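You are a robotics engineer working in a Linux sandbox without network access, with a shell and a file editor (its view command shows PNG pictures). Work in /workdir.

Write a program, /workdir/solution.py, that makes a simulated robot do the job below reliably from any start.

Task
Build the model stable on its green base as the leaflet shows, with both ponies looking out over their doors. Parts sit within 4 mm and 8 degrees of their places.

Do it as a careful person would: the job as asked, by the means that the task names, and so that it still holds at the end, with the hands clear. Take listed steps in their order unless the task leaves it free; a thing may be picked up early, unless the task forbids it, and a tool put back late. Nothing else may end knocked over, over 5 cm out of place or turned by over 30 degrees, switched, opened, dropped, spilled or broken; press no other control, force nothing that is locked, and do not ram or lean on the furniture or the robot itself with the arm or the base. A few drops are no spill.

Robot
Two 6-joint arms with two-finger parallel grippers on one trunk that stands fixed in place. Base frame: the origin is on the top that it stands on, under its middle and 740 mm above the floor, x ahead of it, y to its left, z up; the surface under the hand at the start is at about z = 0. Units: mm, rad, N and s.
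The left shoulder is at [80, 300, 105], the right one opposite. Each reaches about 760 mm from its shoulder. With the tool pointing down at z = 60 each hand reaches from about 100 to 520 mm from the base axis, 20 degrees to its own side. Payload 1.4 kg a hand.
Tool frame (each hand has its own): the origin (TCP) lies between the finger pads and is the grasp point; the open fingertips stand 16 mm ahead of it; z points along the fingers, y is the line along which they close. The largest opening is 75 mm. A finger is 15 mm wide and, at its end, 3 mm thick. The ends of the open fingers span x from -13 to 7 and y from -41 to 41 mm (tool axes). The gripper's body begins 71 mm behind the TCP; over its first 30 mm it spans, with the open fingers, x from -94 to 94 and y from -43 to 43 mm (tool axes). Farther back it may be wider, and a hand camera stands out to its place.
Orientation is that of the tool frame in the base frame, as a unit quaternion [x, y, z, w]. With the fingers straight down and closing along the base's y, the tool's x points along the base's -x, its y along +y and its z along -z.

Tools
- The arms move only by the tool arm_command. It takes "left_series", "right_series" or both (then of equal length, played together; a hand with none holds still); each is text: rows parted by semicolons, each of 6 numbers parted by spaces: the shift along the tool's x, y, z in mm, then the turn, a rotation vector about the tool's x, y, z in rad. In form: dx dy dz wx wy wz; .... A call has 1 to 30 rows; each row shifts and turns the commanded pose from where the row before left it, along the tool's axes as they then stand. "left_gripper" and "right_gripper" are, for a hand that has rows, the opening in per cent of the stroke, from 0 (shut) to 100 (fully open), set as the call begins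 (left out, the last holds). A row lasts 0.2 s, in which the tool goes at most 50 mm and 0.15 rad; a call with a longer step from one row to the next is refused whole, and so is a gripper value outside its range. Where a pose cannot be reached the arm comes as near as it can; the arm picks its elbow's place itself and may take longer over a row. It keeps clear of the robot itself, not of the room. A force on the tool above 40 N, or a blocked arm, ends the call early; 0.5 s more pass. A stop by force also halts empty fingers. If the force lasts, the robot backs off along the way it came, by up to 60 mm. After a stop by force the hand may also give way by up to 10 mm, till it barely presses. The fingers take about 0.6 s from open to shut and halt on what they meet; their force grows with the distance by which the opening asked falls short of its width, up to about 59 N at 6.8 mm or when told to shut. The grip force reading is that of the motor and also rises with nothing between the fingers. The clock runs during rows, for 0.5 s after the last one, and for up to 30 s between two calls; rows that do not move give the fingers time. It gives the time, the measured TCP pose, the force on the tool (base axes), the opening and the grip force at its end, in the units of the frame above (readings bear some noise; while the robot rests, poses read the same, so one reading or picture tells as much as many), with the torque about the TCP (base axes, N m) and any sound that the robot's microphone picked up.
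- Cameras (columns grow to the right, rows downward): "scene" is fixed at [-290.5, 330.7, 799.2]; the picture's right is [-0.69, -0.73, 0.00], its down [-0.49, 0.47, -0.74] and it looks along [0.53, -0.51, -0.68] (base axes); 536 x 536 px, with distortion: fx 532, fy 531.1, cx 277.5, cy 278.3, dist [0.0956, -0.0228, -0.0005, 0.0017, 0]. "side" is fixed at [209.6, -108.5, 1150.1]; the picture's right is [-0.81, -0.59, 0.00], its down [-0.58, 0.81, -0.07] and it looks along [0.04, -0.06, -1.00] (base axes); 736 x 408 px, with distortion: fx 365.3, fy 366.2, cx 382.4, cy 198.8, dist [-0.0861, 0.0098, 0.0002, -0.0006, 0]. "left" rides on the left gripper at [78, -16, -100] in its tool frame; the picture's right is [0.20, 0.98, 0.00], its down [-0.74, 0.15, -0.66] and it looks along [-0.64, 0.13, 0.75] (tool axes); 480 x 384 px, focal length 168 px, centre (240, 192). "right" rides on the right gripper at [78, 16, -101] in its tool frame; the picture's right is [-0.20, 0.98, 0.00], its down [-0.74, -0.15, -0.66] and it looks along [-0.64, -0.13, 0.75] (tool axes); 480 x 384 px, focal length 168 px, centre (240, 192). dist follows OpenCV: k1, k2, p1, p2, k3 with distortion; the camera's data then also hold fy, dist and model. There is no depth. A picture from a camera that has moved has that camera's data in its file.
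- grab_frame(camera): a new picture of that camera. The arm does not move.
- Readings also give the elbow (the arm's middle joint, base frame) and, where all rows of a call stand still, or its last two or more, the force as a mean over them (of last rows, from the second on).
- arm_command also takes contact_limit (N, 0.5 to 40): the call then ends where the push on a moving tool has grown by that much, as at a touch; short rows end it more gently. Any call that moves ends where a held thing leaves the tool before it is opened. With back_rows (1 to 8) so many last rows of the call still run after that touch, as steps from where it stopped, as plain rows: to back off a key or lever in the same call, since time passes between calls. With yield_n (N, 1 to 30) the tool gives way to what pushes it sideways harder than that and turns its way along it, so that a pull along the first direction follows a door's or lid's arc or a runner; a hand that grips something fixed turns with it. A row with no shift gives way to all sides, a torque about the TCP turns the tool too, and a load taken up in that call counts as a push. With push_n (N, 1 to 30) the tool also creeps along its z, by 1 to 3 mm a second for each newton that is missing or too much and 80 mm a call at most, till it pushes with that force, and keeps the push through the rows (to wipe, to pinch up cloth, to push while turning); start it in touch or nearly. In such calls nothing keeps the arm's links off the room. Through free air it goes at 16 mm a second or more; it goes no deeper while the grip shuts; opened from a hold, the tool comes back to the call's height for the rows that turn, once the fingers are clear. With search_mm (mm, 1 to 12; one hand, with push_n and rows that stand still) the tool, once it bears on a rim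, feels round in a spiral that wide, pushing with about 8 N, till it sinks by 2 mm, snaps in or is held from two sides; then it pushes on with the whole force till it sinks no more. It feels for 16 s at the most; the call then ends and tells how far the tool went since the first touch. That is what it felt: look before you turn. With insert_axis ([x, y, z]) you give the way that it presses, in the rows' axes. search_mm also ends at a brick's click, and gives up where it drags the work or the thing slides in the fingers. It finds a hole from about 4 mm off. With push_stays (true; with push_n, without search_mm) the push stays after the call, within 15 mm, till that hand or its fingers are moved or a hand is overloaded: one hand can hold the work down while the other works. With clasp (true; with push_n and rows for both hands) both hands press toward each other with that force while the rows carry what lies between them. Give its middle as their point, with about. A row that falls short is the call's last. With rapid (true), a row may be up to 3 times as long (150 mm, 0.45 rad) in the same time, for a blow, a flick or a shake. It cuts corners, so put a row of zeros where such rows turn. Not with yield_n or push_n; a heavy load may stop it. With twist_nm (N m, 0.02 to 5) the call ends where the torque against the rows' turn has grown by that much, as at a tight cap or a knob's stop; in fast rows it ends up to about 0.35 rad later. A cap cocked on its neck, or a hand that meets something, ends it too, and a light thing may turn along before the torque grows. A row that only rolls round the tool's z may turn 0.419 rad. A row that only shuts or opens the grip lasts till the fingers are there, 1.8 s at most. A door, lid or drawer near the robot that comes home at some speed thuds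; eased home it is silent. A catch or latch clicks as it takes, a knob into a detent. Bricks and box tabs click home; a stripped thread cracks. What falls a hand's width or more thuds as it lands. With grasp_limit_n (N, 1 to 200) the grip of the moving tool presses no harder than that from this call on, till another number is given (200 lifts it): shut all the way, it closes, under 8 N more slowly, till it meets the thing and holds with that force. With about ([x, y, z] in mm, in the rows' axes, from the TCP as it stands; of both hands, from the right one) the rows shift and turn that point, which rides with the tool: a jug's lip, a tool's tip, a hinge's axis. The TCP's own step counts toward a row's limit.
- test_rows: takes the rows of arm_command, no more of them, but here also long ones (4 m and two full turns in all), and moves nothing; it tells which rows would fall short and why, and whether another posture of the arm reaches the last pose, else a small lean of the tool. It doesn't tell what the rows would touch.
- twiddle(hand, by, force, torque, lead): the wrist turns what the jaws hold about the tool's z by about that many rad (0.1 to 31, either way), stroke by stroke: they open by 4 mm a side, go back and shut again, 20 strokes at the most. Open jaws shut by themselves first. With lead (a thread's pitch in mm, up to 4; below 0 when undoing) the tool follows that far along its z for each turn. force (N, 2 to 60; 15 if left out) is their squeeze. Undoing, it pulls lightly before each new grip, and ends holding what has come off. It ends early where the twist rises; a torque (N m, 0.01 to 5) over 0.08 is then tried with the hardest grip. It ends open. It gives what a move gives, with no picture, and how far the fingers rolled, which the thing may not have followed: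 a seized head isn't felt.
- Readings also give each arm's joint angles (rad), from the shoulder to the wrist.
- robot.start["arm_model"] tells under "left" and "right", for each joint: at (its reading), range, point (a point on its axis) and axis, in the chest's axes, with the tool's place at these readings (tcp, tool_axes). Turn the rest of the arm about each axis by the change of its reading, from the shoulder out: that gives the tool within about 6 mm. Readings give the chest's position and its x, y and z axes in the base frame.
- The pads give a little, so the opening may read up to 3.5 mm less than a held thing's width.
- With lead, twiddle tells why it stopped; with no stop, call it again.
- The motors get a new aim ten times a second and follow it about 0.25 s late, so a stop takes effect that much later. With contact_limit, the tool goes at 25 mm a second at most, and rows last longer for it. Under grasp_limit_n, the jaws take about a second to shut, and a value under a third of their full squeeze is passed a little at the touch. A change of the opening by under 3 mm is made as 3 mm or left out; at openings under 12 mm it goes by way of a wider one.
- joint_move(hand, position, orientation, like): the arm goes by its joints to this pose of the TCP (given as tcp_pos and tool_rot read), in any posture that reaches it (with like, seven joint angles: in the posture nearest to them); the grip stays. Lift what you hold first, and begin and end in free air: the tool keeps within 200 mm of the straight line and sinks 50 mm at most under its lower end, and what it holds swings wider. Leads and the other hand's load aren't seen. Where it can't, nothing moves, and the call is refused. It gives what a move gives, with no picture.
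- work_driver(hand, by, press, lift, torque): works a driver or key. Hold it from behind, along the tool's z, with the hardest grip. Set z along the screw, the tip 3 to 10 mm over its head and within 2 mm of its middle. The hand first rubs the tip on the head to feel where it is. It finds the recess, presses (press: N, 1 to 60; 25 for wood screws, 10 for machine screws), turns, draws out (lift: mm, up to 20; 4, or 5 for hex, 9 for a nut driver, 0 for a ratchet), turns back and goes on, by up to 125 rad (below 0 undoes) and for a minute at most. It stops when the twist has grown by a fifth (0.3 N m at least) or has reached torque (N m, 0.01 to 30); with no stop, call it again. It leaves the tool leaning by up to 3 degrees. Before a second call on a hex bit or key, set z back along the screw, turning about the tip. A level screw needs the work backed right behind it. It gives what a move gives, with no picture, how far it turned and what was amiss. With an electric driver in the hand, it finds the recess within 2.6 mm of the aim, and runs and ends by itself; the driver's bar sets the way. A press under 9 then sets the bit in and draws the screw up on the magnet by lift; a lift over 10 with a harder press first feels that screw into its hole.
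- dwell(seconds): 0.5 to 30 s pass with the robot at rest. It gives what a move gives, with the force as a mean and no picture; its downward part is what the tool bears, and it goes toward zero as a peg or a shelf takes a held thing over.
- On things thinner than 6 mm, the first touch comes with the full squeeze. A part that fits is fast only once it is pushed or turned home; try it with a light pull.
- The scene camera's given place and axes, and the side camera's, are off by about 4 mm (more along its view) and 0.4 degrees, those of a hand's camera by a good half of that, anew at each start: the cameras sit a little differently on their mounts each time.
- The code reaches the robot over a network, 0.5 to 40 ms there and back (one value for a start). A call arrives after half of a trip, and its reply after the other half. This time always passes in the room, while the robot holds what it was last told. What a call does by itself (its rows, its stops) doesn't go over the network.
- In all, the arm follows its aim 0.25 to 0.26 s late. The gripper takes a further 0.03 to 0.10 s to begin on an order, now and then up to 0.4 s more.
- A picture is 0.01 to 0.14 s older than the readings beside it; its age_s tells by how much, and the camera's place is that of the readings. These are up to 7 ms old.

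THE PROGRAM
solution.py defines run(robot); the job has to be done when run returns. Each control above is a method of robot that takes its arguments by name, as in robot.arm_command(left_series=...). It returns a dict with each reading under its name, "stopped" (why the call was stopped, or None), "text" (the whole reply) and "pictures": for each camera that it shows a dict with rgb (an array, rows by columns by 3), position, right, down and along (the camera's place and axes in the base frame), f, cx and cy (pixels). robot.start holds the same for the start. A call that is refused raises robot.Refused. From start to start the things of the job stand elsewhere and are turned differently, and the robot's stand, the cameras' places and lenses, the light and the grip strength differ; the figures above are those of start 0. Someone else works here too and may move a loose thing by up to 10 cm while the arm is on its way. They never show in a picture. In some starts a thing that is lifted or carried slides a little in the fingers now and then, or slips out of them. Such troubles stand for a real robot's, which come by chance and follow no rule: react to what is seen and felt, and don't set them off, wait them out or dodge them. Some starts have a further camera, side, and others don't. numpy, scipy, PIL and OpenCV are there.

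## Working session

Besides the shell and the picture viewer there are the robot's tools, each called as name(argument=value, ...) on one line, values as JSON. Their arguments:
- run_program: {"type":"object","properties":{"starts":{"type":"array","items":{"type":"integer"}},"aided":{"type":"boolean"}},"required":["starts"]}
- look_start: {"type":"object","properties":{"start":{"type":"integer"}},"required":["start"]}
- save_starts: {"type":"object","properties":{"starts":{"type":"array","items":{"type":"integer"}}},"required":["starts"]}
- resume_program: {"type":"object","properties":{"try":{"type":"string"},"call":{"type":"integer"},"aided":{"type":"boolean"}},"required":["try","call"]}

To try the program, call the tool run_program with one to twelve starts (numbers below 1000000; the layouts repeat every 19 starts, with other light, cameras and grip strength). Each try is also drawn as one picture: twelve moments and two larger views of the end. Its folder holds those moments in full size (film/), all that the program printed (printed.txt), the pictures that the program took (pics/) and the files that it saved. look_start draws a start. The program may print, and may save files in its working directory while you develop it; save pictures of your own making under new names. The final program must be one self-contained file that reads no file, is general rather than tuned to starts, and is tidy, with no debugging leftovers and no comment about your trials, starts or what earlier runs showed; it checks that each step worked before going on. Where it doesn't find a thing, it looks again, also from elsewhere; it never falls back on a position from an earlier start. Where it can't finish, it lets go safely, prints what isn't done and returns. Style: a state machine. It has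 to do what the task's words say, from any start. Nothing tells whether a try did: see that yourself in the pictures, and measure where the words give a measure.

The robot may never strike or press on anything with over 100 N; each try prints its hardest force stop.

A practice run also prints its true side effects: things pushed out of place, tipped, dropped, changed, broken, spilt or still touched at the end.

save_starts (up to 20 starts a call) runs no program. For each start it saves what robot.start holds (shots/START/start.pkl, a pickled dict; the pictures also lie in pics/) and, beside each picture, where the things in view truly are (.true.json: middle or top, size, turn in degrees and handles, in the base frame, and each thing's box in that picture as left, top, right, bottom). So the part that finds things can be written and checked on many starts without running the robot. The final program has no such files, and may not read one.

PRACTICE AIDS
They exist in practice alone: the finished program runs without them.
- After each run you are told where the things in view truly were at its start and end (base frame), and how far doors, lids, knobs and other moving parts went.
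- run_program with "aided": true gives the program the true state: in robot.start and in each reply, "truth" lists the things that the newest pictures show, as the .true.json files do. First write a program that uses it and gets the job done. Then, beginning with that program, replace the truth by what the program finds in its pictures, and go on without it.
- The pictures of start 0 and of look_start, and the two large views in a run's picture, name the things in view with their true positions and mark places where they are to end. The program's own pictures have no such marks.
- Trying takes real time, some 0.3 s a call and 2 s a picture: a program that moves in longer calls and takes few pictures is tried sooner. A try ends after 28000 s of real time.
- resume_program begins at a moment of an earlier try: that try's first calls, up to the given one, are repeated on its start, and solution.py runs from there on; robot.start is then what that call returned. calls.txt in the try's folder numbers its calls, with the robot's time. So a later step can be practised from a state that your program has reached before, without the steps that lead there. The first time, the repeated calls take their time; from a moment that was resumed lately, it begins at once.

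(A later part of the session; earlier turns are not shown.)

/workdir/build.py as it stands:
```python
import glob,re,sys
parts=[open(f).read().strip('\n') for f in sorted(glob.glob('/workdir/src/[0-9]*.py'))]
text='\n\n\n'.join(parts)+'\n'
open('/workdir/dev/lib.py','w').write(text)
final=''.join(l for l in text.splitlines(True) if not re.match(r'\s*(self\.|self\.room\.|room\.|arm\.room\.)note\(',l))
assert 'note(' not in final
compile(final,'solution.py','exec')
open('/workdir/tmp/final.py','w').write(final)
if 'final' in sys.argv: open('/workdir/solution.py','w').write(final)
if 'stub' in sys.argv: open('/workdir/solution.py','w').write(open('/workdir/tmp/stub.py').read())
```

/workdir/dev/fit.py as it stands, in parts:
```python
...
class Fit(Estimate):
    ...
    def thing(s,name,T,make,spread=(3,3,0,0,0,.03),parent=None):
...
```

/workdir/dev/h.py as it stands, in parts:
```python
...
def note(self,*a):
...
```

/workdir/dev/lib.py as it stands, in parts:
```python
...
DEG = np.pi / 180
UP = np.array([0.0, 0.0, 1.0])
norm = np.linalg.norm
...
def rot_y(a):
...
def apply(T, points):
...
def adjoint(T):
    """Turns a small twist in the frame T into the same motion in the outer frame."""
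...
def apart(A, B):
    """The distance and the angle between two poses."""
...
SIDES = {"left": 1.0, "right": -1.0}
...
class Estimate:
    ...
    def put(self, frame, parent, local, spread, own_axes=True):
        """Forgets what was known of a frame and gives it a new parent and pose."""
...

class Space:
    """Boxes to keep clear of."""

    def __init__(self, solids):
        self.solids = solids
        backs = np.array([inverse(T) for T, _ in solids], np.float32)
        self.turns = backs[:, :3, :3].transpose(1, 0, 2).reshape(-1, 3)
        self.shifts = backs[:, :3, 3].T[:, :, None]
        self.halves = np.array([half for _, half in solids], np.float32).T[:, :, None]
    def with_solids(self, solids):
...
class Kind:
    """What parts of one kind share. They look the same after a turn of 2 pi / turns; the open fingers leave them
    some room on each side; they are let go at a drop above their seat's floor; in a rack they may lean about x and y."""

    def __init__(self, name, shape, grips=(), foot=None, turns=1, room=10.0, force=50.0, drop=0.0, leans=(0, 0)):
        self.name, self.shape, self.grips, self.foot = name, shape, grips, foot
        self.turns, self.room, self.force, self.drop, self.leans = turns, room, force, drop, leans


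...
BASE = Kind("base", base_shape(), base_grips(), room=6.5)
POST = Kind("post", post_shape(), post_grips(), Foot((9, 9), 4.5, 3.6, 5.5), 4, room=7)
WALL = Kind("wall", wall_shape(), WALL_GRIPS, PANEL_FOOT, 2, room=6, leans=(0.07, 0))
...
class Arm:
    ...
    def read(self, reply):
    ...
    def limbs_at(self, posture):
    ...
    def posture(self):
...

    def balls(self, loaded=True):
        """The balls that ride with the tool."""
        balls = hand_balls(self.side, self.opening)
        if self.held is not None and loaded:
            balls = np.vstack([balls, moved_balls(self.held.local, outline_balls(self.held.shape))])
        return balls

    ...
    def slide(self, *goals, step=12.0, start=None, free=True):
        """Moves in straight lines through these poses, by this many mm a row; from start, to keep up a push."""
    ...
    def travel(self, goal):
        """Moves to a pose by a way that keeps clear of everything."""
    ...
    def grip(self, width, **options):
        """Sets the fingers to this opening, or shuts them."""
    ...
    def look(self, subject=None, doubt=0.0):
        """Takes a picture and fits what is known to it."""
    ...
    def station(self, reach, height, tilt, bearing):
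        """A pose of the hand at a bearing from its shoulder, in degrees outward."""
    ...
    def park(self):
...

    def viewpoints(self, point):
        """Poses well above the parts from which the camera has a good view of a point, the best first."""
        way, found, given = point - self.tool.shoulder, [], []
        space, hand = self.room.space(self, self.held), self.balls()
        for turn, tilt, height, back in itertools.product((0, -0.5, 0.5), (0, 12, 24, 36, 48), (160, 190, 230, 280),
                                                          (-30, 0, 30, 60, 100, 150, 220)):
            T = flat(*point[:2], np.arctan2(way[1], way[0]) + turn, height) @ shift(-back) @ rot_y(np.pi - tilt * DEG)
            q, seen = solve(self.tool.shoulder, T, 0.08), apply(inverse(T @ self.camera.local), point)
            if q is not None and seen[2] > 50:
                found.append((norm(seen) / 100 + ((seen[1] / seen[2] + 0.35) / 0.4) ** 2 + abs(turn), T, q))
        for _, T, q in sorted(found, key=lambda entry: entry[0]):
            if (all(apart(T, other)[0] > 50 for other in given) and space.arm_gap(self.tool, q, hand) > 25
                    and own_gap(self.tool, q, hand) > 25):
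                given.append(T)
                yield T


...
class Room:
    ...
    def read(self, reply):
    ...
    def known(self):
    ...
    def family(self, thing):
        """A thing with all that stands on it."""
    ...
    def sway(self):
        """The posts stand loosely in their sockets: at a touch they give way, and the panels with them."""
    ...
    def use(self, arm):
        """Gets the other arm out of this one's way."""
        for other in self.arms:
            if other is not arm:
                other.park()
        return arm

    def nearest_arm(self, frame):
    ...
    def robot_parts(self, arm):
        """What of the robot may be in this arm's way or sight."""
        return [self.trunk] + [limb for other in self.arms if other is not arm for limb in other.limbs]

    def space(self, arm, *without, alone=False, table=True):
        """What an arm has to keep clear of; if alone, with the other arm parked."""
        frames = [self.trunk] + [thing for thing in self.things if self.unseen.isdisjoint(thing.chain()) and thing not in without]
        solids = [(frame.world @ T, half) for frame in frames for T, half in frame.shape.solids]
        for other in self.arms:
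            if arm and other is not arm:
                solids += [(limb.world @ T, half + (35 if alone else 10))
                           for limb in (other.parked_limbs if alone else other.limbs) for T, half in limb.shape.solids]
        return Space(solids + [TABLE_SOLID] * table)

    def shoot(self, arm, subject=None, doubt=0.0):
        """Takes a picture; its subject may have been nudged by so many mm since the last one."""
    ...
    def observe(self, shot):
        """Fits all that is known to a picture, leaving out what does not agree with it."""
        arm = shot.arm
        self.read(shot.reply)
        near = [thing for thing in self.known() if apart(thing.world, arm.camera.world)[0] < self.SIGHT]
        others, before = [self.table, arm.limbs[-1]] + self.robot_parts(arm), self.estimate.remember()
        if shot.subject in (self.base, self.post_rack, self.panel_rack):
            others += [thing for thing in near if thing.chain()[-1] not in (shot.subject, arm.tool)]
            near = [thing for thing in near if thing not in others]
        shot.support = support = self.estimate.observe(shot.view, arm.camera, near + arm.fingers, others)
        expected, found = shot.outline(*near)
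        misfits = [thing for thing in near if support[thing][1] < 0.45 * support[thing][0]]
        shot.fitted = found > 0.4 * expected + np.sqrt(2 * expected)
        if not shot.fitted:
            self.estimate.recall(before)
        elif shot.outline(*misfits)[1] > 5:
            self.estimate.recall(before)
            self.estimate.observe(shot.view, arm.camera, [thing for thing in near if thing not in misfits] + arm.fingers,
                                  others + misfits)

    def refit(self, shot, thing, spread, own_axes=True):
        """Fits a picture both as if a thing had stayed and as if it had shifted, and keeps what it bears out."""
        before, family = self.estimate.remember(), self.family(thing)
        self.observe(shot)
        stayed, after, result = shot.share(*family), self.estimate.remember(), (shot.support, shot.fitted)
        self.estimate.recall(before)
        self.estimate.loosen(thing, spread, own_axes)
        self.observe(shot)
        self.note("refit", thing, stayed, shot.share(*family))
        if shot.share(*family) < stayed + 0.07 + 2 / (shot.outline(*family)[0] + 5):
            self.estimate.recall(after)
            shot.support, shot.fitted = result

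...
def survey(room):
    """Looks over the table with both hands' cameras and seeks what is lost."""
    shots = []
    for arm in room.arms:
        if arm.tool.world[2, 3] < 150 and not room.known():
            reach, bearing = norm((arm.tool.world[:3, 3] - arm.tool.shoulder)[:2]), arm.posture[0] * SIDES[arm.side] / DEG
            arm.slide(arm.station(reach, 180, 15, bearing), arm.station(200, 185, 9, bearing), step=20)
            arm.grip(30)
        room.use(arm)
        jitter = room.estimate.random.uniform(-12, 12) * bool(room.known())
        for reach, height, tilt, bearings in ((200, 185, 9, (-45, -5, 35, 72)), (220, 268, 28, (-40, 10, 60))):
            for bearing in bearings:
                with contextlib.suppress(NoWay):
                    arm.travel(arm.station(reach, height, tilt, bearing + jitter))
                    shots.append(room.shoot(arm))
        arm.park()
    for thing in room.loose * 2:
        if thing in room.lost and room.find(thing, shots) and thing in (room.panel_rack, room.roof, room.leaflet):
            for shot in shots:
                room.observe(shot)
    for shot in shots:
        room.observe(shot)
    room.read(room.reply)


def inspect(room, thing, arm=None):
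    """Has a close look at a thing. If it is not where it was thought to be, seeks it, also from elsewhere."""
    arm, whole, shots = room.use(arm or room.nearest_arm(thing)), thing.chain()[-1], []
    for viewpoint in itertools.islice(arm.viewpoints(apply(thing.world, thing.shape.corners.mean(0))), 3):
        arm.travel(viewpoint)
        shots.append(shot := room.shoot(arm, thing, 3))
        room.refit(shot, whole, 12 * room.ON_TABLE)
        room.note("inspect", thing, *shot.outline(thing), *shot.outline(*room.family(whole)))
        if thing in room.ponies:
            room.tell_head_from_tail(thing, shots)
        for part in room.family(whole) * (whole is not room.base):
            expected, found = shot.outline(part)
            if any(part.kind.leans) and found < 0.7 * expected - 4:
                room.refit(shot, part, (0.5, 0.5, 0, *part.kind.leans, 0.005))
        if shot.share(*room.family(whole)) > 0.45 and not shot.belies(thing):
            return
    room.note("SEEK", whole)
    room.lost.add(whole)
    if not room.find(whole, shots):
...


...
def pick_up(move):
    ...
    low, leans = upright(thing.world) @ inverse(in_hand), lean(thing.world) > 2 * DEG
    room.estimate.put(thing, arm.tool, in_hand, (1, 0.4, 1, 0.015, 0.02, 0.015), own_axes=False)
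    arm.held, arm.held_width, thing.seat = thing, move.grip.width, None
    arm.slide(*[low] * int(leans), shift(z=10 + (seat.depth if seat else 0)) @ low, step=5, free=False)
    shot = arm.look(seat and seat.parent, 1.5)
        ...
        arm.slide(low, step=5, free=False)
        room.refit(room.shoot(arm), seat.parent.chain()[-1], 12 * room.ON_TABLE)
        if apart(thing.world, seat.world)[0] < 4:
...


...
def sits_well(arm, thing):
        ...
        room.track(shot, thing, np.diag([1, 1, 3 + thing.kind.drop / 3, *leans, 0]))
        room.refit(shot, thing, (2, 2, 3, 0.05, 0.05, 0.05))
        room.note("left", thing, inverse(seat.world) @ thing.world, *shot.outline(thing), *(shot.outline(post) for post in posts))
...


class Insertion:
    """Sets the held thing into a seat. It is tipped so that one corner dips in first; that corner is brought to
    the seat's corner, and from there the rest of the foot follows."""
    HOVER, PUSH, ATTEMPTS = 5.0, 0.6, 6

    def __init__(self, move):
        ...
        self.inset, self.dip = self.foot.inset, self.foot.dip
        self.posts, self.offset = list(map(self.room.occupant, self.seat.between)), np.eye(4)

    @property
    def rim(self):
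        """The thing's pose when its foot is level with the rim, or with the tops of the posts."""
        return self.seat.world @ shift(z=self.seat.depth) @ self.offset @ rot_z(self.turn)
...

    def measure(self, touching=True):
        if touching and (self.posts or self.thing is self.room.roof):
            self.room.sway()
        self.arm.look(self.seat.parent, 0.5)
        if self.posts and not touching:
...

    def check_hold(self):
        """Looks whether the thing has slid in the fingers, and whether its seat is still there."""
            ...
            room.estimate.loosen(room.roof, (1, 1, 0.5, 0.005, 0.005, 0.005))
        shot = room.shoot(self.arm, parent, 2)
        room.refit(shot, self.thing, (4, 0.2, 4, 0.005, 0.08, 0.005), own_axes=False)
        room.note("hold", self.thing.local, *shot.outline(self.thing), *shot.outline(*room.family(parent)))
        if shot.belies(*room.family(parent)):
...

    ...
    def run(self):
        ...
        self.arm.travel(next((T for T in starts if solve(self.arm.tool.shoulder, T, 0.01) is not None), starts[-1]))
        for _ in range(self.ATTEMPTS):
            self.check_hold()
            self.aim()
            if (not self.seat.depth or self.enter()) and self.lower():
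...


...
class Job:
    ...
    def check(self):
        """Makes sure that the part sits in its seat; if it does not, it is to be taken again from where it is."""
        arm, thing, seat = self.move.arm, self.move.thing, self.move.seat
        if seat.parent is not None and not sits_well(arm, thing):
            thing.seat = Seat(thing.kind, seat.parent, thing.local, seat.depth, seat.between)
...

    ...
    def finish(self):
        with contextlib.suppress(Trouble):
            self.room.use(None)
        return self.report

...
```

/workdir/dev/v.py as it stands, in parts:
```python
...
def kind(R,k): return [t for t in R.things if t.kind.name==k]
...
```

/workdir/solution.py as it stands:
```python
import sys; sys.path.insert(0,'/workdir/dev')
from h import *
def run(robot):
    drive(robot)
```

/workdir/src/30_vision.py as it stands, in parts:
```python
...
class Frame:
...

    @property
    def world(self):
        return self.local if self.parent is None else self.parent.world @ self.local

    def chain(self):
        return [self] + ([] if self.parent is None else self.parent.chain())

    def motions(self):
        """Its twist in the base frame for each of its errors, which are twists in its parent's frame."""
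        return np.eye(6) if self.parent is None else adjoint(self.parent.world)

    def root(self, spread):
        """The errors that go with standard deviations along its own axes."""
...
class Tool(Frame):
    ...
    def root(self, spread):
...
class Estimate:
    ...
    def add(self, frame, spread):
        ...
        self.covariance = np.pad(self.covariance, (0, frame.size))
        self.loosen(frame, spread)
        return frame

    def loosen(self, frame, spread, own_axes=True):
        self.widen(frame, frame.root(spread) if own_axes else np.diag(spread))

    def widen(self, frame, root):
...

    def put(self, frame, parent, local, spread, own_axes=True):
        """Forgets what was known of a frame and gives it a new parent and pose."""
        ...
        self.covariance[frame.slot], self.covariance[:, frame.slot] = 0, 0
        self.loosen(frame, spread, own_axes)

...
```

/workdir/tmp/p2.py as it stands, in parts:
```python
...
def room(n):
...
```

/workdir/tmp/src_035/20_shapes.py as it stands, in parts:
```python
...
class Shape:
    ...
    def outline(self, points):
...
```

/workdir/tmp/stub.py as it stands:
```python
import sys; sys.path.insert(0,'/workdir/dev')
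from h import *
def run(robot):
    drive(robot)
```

View /workdir/tmp/m.png

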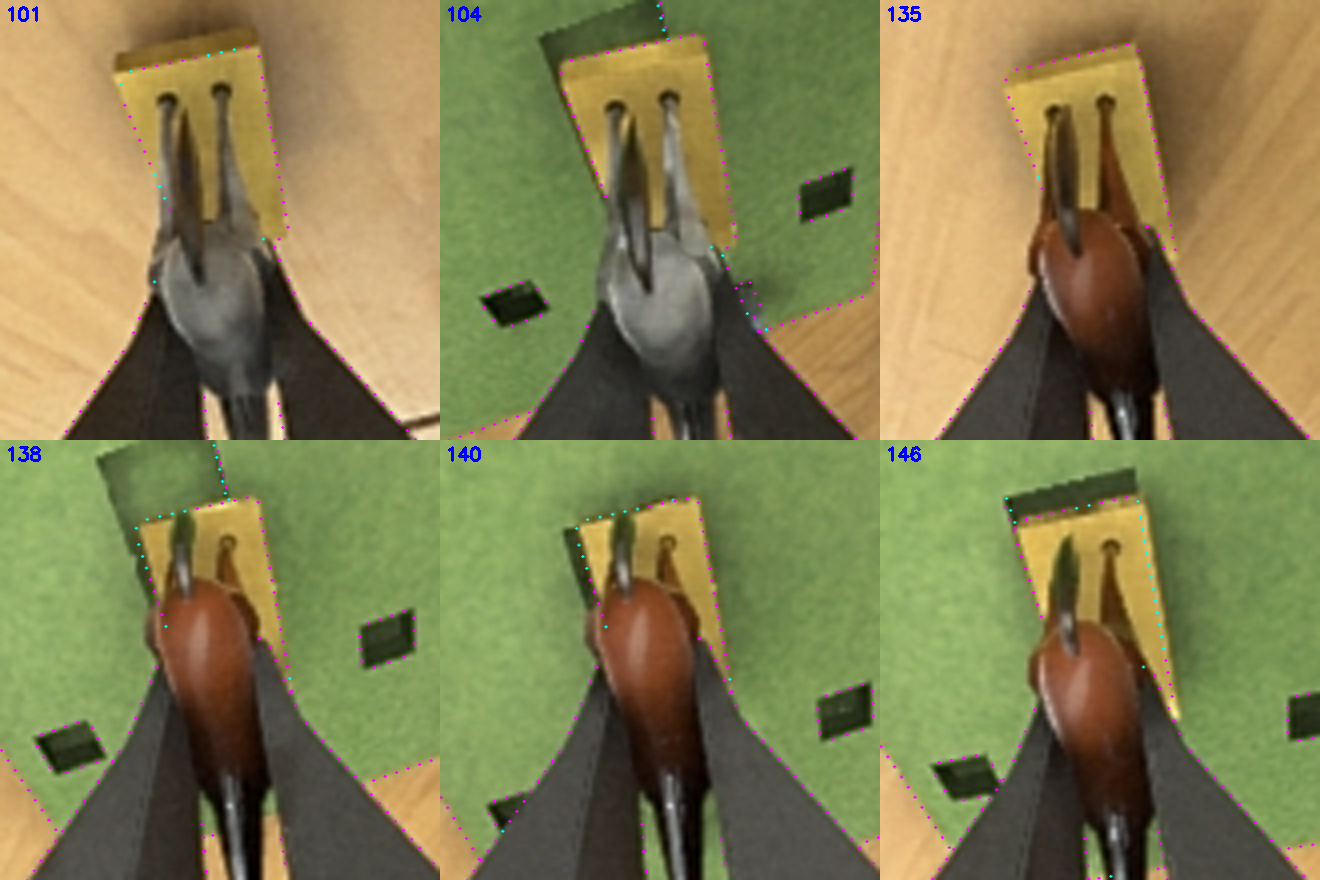

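```bash
cd /workdir; cat > tmp/ed.py <<'E'
def sub(f,a,b,n=1):
    f='/workdir/src/'+[x for x in __import__('os').listdir('/workdir/src') if x.startswith(str(f))][0] if not str(f).startswith(('dev','tmp')) else '/workdir/'+f
    s=open(f).read();assert s.count(a)>=1,(f,a);assert n==0 or s.count(a)==1,(f,a,s.count(a));open(f,'w').write(s.replace(a,b))
E
./r - <<'E'
from ed import sub
# --- in-hand errors in levelled axes
sub(45,'''they are let go at a drop above their seat's floor; in a rack they may lean about x and y."""

    def __init__(self, name, shape, grips=(), foot=None, turns=1, room=10.0, force=50.0, drop=0.0, leans=(0, 0)):
        self.name, self.shape, self.grips, self.foot = name, shape, grips, foot
        self.turns, self.room, self.force, self.drop, self.leans = turns, room, force, drop, leans
''','''they are let go at a drop above their seat's floor; in a rack they may lean about x and y;
    the pads leave them more or less play about their upright axis."""

    def __init__(self, name, shape, grips=(), foot=None, turns=1, room=10.0, force=50.0, drop=0.0, leans=(0, 0), play=1.0):
        self.name, self.shape, self.grips, self.foot = name, shape, grips, foot
        self.turns, self.room, self.force, self.drop, self.leans, self.play = turns, room, force, drop, leans, play
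''')
sub(45,"4, room=7)","4, room=7, leans=(0.07, 0.07), play=0.2)")
sub(50,'''    def balls(self, loaded=True):''','''    @property
    def other(self):
        return next(arm for arm in self.room.arms if arm is not self)

    def hold_errors(self, spread):
        """The errors of the held thing's pose that go with standard deviations at the pads, with z along its own."""
        axis = self.held.local[:3, 2]
        return adjoint(rot_y(np.arctan2(axis[0], axis[2]))) * spread * (1, 1, 1, 1, 1, self.held.kind.play)

    def balls(self, loaded=True):''')
sub(50,'''    def viewpoints(self, point):
        """Poses well above the parts from which the camera has a good view of a point, the best first."""
        way, found, given = point - self.tool.shoulder, [], []
        space, hand = self.room.space(self, self.held), self.balls()
        for turn, tilt, height, back in itertools.product((0, -0.5, 0.5), (0, 12, 24, 36, 48), (160, 190, 230, 280),
                                                          (-30, 0, 30, 60, 100, 150, 220)):''','''    def viewpoints(self, point, solids=()):
        """Poses well clear of the parts and of these boxes from which the camera has a good view of a point, the best
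        first."""
        way, found, given = point - self.tool.shoulder, [], []
        space, hand = self.room.space(self, self.held).with_solids(list(solids)), self.balls()
        for turn, tilt, height, back in itertools.product((0, -0.5, 0.5), (0, 12, 24, 36, 48), (160, 190, 230, 280),
                                                          (-30, 0, 30, 60, 100, 150, 185, 220, 280, 360)):''')
sub(60,'''        return [self.trunk] + [limb for other in self.arms if other is not arm for limb in other.limbs]''','''        return [self.trunk] + arm.other.limbs + arm.other.fingers''')
sub(60,'''        for other in self.arms:
            if arm and other is not arm:
                solids += [(limb.world @ T, half + (35 if alone else 10))
                           for limb in (other.parked_limbs if alone else other.limbs) for T, half in limb.shape.solids]
        return''','''        if arm:
            solids += boxes(arm.other.parked_limbs, 35) if alone else boxes(arm.other.limbs, 10)
        return''')
sub(60,'''        solids = [(frame.world @ T, half) for frame in frames for T, half in frame.shape.solids]
''','''        solids = boxes(frames)
''')
sub(40,'''class Space:''','''def boxes(frames, margin=0.0):
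    """The boxes that fill these frames' shapes."""
    return [(frame.world @ T, half + margin) for frame in frames for T, half in frame.shape.solids]


class Space:''')
sub(60,'''if thing.chain()[-1] not in (shot.subject, arm.tool)]''','''if thing.chain()[-1] not in (shot.subject, arm.tool, arm.other.tool)]''')
sub(60,'''    def refit(self, shot, thing, spread, own_axes=True):
        """Fits a picture both as if a thing had stayed and as if it had shifted, and keeps what it bears out."""''','''    def refit(self, shot, thing, errors):
        """Fits a picture both as if a thing had stayed and as if it had these errors, and keeps what it bears out."""''')
sub(60,"self.estimate.loosen(thing, spread, own_axes)","self.estimate.widen(thing, errors)")
sub(80,"room.refit(shot, whole, 12 * room.ON_TABLE)","room.refit(shot, whole, whole.root(12 * room.ON_TABLE))")
sub(80,"room.refit(shot, part, (0.5, 0.5, 0, *part.kind.leans, 0.005))","room.refit(shot, part, part.root((0.5, 0.5, 0, *part.kind.leans, 0.005)))")
sub(80,"room.refit(room.shoot(arm), seat.parent.chain()[-1], 12 * room.ON_TABLE)","whole = seat.parent.chain()[-1]\n        room.refit(room.shoot(arm), whole, whole.root(12 * room.ON_TABLE))")
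sub(80,"room.refit(shot, thing, (2, 2, 3, 0.05, 0.05, 0.05))","room.refit(shot, thing, thing.root((2, 2, 3, 0.05, 0.05, 0.05)))")
sub(80,'''    room.estimate.put(thing, arm.tool, in_hand, (1, 0.4, 1, 0.015, 0.02, 0.015), own_axes=False)
    arm.held, arm.held_width, thing.seat = thing, move.grip.width, None
''','''    room.estimate.put(thing, arm.tool, in_hand, np.zeros(6))
    arm.held, arm.held_width, thing.seat = thing, move.grip.width, None
    room.estimate.widen(thing, arm.hold_errors((1, 0.4, 1, 0.015, 0.02, 0.015)))
''')
sub(30,'''    def loosen(self, frame, spread, own_axes=True):
        self.widen(frame, frame.root(spread) if own_axes else np.diag(spread))''','''    def loosen(self, frame, spread):
        self.widen(frame, frame.root(spread))''')
sub(30,"def put(self, frame, parent, local, spread, own_axes=True):","def put(self, frame, parent, local, spread):")
sub(30,"self.loosen(frame, spread, own_axes)","self.loosen(frame, spread)")
# --- the watcher
sub(80,'''    the seat's corner, and from there the rest of the foot follows."""
    HOVER, PUSH, ATTEMPTS = 5.0, 0.6, 6
''','''    the seat's corner, and from there the rest of the foot follows. A hand's own camera tells poorly how far off
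    the thing is, so the other hand watches from the side where the fit is high up or has failed once."""
    HOVER, PUSH, ATTEMPTS = 5.0, 0.6, 5
    SLIP = (4, 0.4, 4, 0.01, 0.08, 0.005)
''')
sub(80,'''self.seat.between)), np.eye(4)

    @property
    def rim(self):''','''self.seat.between)), np.eye(4)
        self.watcher = None

    @property
    def rim(self):''')
sub(80,'''    def measure(self, touching=True):
        if touching and (self.posts or self.thing is self.room.roof):
            self.room.sway()
''','''    def call_watcher(self):
        """Brings the other hand to where it sees the thing and stays out of this one's way."""
        arm, other = self.arm, self.arm.other
        postures = [arm.posture] + arm.postures([self.hand(0, -self.seat.depth + self.thing.kind.drop, 0)])
        clear = [box for q in postures for box in boxes(arm.limbs_at(q), 35)]
        for viewpoint in itertools.islice(other.viewpoints(apply(self.rim, 20 * UP), clear), 3):
            with contextlib.suppress(NoWay):
                other.travel(viewpoint)
                self.watcher = other
                self.room.note("watch", viewpoint, apart(other.camera.world, self.rim)[0])
                if other.look(self.seat.parent, 1).outline(self.thing)[0] > 15:
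                    return

    def watch(self):
        if self.watcher:
            shot = self.room.shoot(self.watcher, self.seat.parent)
            self.room.refit(shot, self.thing, self.arm.hold_errors(self.SLIP))
            self.room.note("watched", self.thing.local, *shot.outline(self.thing), *shot.outline(*self.room.family(self.seat.parent)))

    def measure(self, touching=True):
        if touching and (self.posts or self.thing is self.room.roof):
            self.room.sway()
        self.watch()
''')
sub(80,'''        shot = room.shoot(self.arm, parent, 2)
        room.refit(shot, self.thing, (4, 0.2, 4, 0.005, 0.08, 0.005), own_axes=False)
''','''        if self.watcher:
            room.estimate.widen(self.thing, self.arm.hold_errors(self.SLIP) / 2)
            self.watch()
        shot = room.shoot(self.arm, parent, 2)
        room.refit(shot, self.thing, self.arm.hold_errors(self.SLIP))
''')
sub(80,'''        for _ in range(self.ATTEMPTS):
            self.check_hold()
''','''        for attempt in range(self.ATTEMPTS):
            if not self.watcher and (attempt or self.thing.failures or self.rim[2, 3] > 100):
                with contextlib.suppress(NoWay):
                    self.call_watcher()
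            self.check_hold()
''')
sub(90,'''        arm, thing, seat = self.move.arm, self.move.thing, self.move.seat
        if seat''','''        arm, thing, seat = self.room.use(self.move.arm), self.move.thing, self.move.seat
        if seat''')
sub(60,'''        for other in self.arms:
            if other is not arm:
                other.park()
        return arm''','''        arm.other.park()
        return arm''')
sub(90,'''            self.room.use(None)''','''            for arm in self.room.arms:
                arm.park()''')
# --- survey: both hands rise first
sub(80,'''    shots = []
    for arm in room.arms:
        if arm.tool.world[2, 3] < 150 and not room.known():
            reach, bearing = norm((arm.tool.world[:3, 3] - arm.tool.shoulder)[:2]), arm.posture[0] * SIDES[arm.side] / DEG
            arm.slide(arm.station(reach, 180, 15, bearing), arm.station(200, 185, 9, bearing), step=20)
            arm.grip(30)
        room.use(arm)
''','''    shots = []
    for arm in room.arms * (not room.known()):
        reach, bearing = norm((arm.tool.world[:3, 3] - arm.tool.shoulder)[:2]), arm.posture[0] * SIDES[arm.side] / DEG
        arm.slide(arm.station(reach, 180, 15, bearing), arm.station(200, 185, 9, bearing), step=20)
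        arm.grip(30)
    for arm in room.arms:
        room.use(arm)
''')
E
python build.py; grep -n "own_axes\|use(None" src/*.py dev/*.py tmp/sv.py | head; sed -n '/^def post_rack_shape/,/^def leaflet/p;/def dots/,/^def /p' src/20_shapes.py
```

```text
    def dots(self, count, random):
        """Random points of its telling paints: places, normals as long as the area that each stands for, paints."""
        normals = np.cross(self.faces[:, 1], self.faces[:, 2]) * (1 - self.three[:, None] / 2)
        areas = norm(normals, axis=1)
        areas *= (normals[:, 2] > -0.9 * areas) & np.isin(self.paints, self.telling)
        face = random.choice(len(areas), count, p=areas / areas.sum())
        parts = random.random((count, 2))
        parts = np.where((self.three[face] * parts.sum(1) > 1)[:, None], 1 - parts, parts)
        places = self.faces[face, 0] + np.einsum("nk,nkj->nj", parts, self.faces[face, 1:])
        return places, normals[face] / areas[face, None] * areas.sum() / count, self.paints[face]

    def done(self, *telling):
        """Ends the description; the telling paints are those by which the shape is sought."""
        self.telling = [PAINT[paint] for paint in telling]
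        self.faces, self.paints = np.array(self.faces), np.array(self.paints)
        self.three = np.array(self.three, np.float32)
        unique = {tuple(sorted(map(tuple, np.round(edge, 4)))): edge for edge in self.edges}
        self.edges = np.array(list(unique.values()))
        self.corners = np.array(list(itertools.product(*zip(self.edges.min((0, 1)), self.edges.max((0, 1))))))
        return self


# The kit. Each part's origin is the middle of its underside; the stable's front is the base's -y.
BASE_TOP, SOCKET_DEPTH, RECESS_DEPTH, RACK_TOP, RACK_FLOOR, VANE_DEPTH = 16.0, 11.0, 4.3, 19.5, 5.0, 16.3
POST_HEIGHT, PANEL_HALF, WALL_HEIGHT, DOOR_HEIGHT = 117.0, 50.5, 100.0, 56.0
SOCKETS = [(x, y) for y in (80, -30) for x in (-110, 0, 110)]
STALLS, TROUGH_PLACE = [(-55, 25), (55, 25)], (55, -72)
POST_HOLES, VANE_HOLE = [48.0 * (k - 2.5) for k in range(6)], 163.2
PANEL_SLOTS = [39.0 * (3 - k) for k in range(7)]
CUPOLA_HALF, CUPOLA_TOP = 13.0, 72.0


def base_shape():
def post_rack_shape():
    depth = RACK_TOP - RACK_FLOOR
    holes = [(x, 0, 20.4, 20.4, depth, "hole", "hole") for x in POST_HOLES] + [(VANE_HOLE, 0, 7.4, 7.4, depth, "hole", "hole")]
    return Shape().box((-139, -24, 0), (177, 24, RACK_TOP), "rack side", "rack", holes).done("rack", "rack side")


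def panel_rack_shape():
    holes = [(0, y, 104.5, 7.2, RACK_TOP - RACK_FLOOR, "hole", "hole") for y in PANEL_SLOTS]
    return Shape().box((-58.1, -135.4, 0), (58.1, 135.4, RACK_TOP), "rack side", "rack", holes).done()


def post_shape():
    shape = Shape().box((-9, -9, 0), (9, 9, SOCKET_DEPTH), "white", solid=False)
    shape.box((-4.1, -4.1, SOCKET_DEPTH), (4.1, 4.1, POST_HEIGHT), "groove", "white top", solid=False)
    for x, y in itertools.product((-9, 2.85), repeat=2):
        shape.box((x, y, SOCKET_DEPTH), (x + 6.15, y + 6.15, POST_HEIGHT), "white", "white top", solid=False)
    return shape.solid((-9, -9, 0), (9, 9, POST_HEIGHT)).done("white")


def panel_shape(paint, height, prints, *telling):
    """A panel with prints (half width, bottom, top, paint) on both faces, each over the one before."""
    shape = Shape().box((-PANEL_HALF, -2.5, 0), (PANEL_HALF, 2.5, height), paint, paint + " top")
    for layer, (half, bottom, top, colour) in enumerate(prints, 1):
        for sign in (1, -1):
            shape.patch((-half * sign, -(2.5 + 0.01 * layer) * sign, bottom), (2 * half * sign, 0, 0),
                        (top - bottom) * UP, colour)
    return shape.done(*telling)


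def roof_shape():
    shape, half, wide, eave, ridge, slab = Shape(), 130.0, 78.0, 10.5, 47.0, 2.6
    for sign in (1, -1):
        slope, along = np.array([0, -wide * sign, eave - ridge]), (2 * half * sign, 0, 0)
        shape.patch((-half * sign, 0, ridge), slope, along, "slate")
        shape.patch((-half * sign, -wide * sign, eave), -slab * UP, along, "slate")
        shape.patch((half * sign, 0, ridge), slope, -slab * UP, "slate")
        shape.patch((half * sign, 0, ridge), -slab * UP, slope * [1, -1, 1], "slate")
        shape.polygon([(126.7 * sign, -76 * sign, 8), (126.7 * sign, 76 * sign, 8), (126.7 * sign, 0, 44)], "red")
        shape.solid((-half, -86, -10), (half, 0, 0),
                    rot_z(np.pi * (sign < 0)) @ shift(z=ridge) @ rot_x(np.arctan2(ridge - eave, wide)))
    shape.box((-127, -72, 0), (127, 72, 8), "white")
    return shape.box((-CUPOLA_HALF, -CUPOLA_HALF, 38), (CUPOLA_HALF, CUPOLA_HALF, CUPOLA_TOP), "white", "white top",
                     [(0, 0, 7, 7, 14, "groove", "groove")]).done("slate")


def trough_shape():
    shape = Shape().box((-25, -11, 0), (25, 11, 20), "zinc side", "zinc")
    shape.patch((-22.8, -8.8, 20.01), (45.6, 0, 0), (0, 17.6, 0), "water")
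    return shape.done("water")


def wall_shape():
    return panel_shape("red", WALL_HEIGHT, [(50.4, 95.2, 99.9, "white"), (17.2, 53, 82.5, "white"),
                                            (14.5, 55.5, 80, "unknown")], "red", "red top")


def divider_shape():
    return panel_shape("tan", WALL_HEIGHT, [(42.5, 59.2, 92.5, "bars")])


def door_shape():
    return panel_shape("green", DOOR_HEIGHT, [(44, 0, 55, "white"), (38, 5, 50, "unknown")], "green top")


def leaflet_shape():
```

```bash
cd /workdir && ls && wc -l src/*.py && cat r && cat build.py
```

```text
build.py
dev
pics
r
runs
shots
solution.py
src
start0
tmp
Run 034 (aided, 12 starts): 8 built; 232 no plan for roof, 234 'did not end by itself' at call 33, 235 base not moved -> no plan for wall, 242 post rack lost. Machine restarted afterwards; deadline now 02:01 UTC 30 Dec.
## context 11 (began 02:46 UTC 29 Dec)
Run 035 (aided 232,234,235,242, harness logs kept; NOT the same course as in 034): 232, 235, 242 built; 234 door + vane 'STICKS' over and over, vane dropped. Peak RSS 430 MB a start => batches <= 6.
   170 src/10_math.py
   226 src/20_shapes.py
   395 src/30_vision.py
   157 src/35_finding.py
   196 src/40_space.py
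   125 src/45_parts.py
   198 src/50_arm.py
   248 src/60_room.py
   230 src/70_plan.py
   361 src/80_handling.py
   162 src/90_job.py
  2468 total
#!/bin/bash
cd /workdir; rm -f tmp/m.png; PYTHONPATH=/workdir/dev:/workdir/tmp:$PYTHONPATH OPENBLAS_NUM_THREADS=1 python "$@"
import glob,re,sys
parts=[open(f).read().strip('\n') for f in sorted(glob.glob('/workdir/src/[0-9]*.py'))]
text='\n\n\n'.join(parts)+'\n'
open('/workdir/dev/lib.py','w').write(text)
final=''.join(l for l in text.splitlines(True) if not re.match(r'\s*(self\.|self\.room\.|room\.|arm\.room\.)note\(',l))
assert 'note(' not in final
compile(final,'solution.py','exec')
open('/workdir/tmp/final.py','w').write(final)
if 'final' in sys.argv: open('/workdir/solution.py','w').write(final)
if 'stub' in sys.argv: open('/workdir/solution.py','w').write(open('/workdir/tmp/stub.py').read())
```

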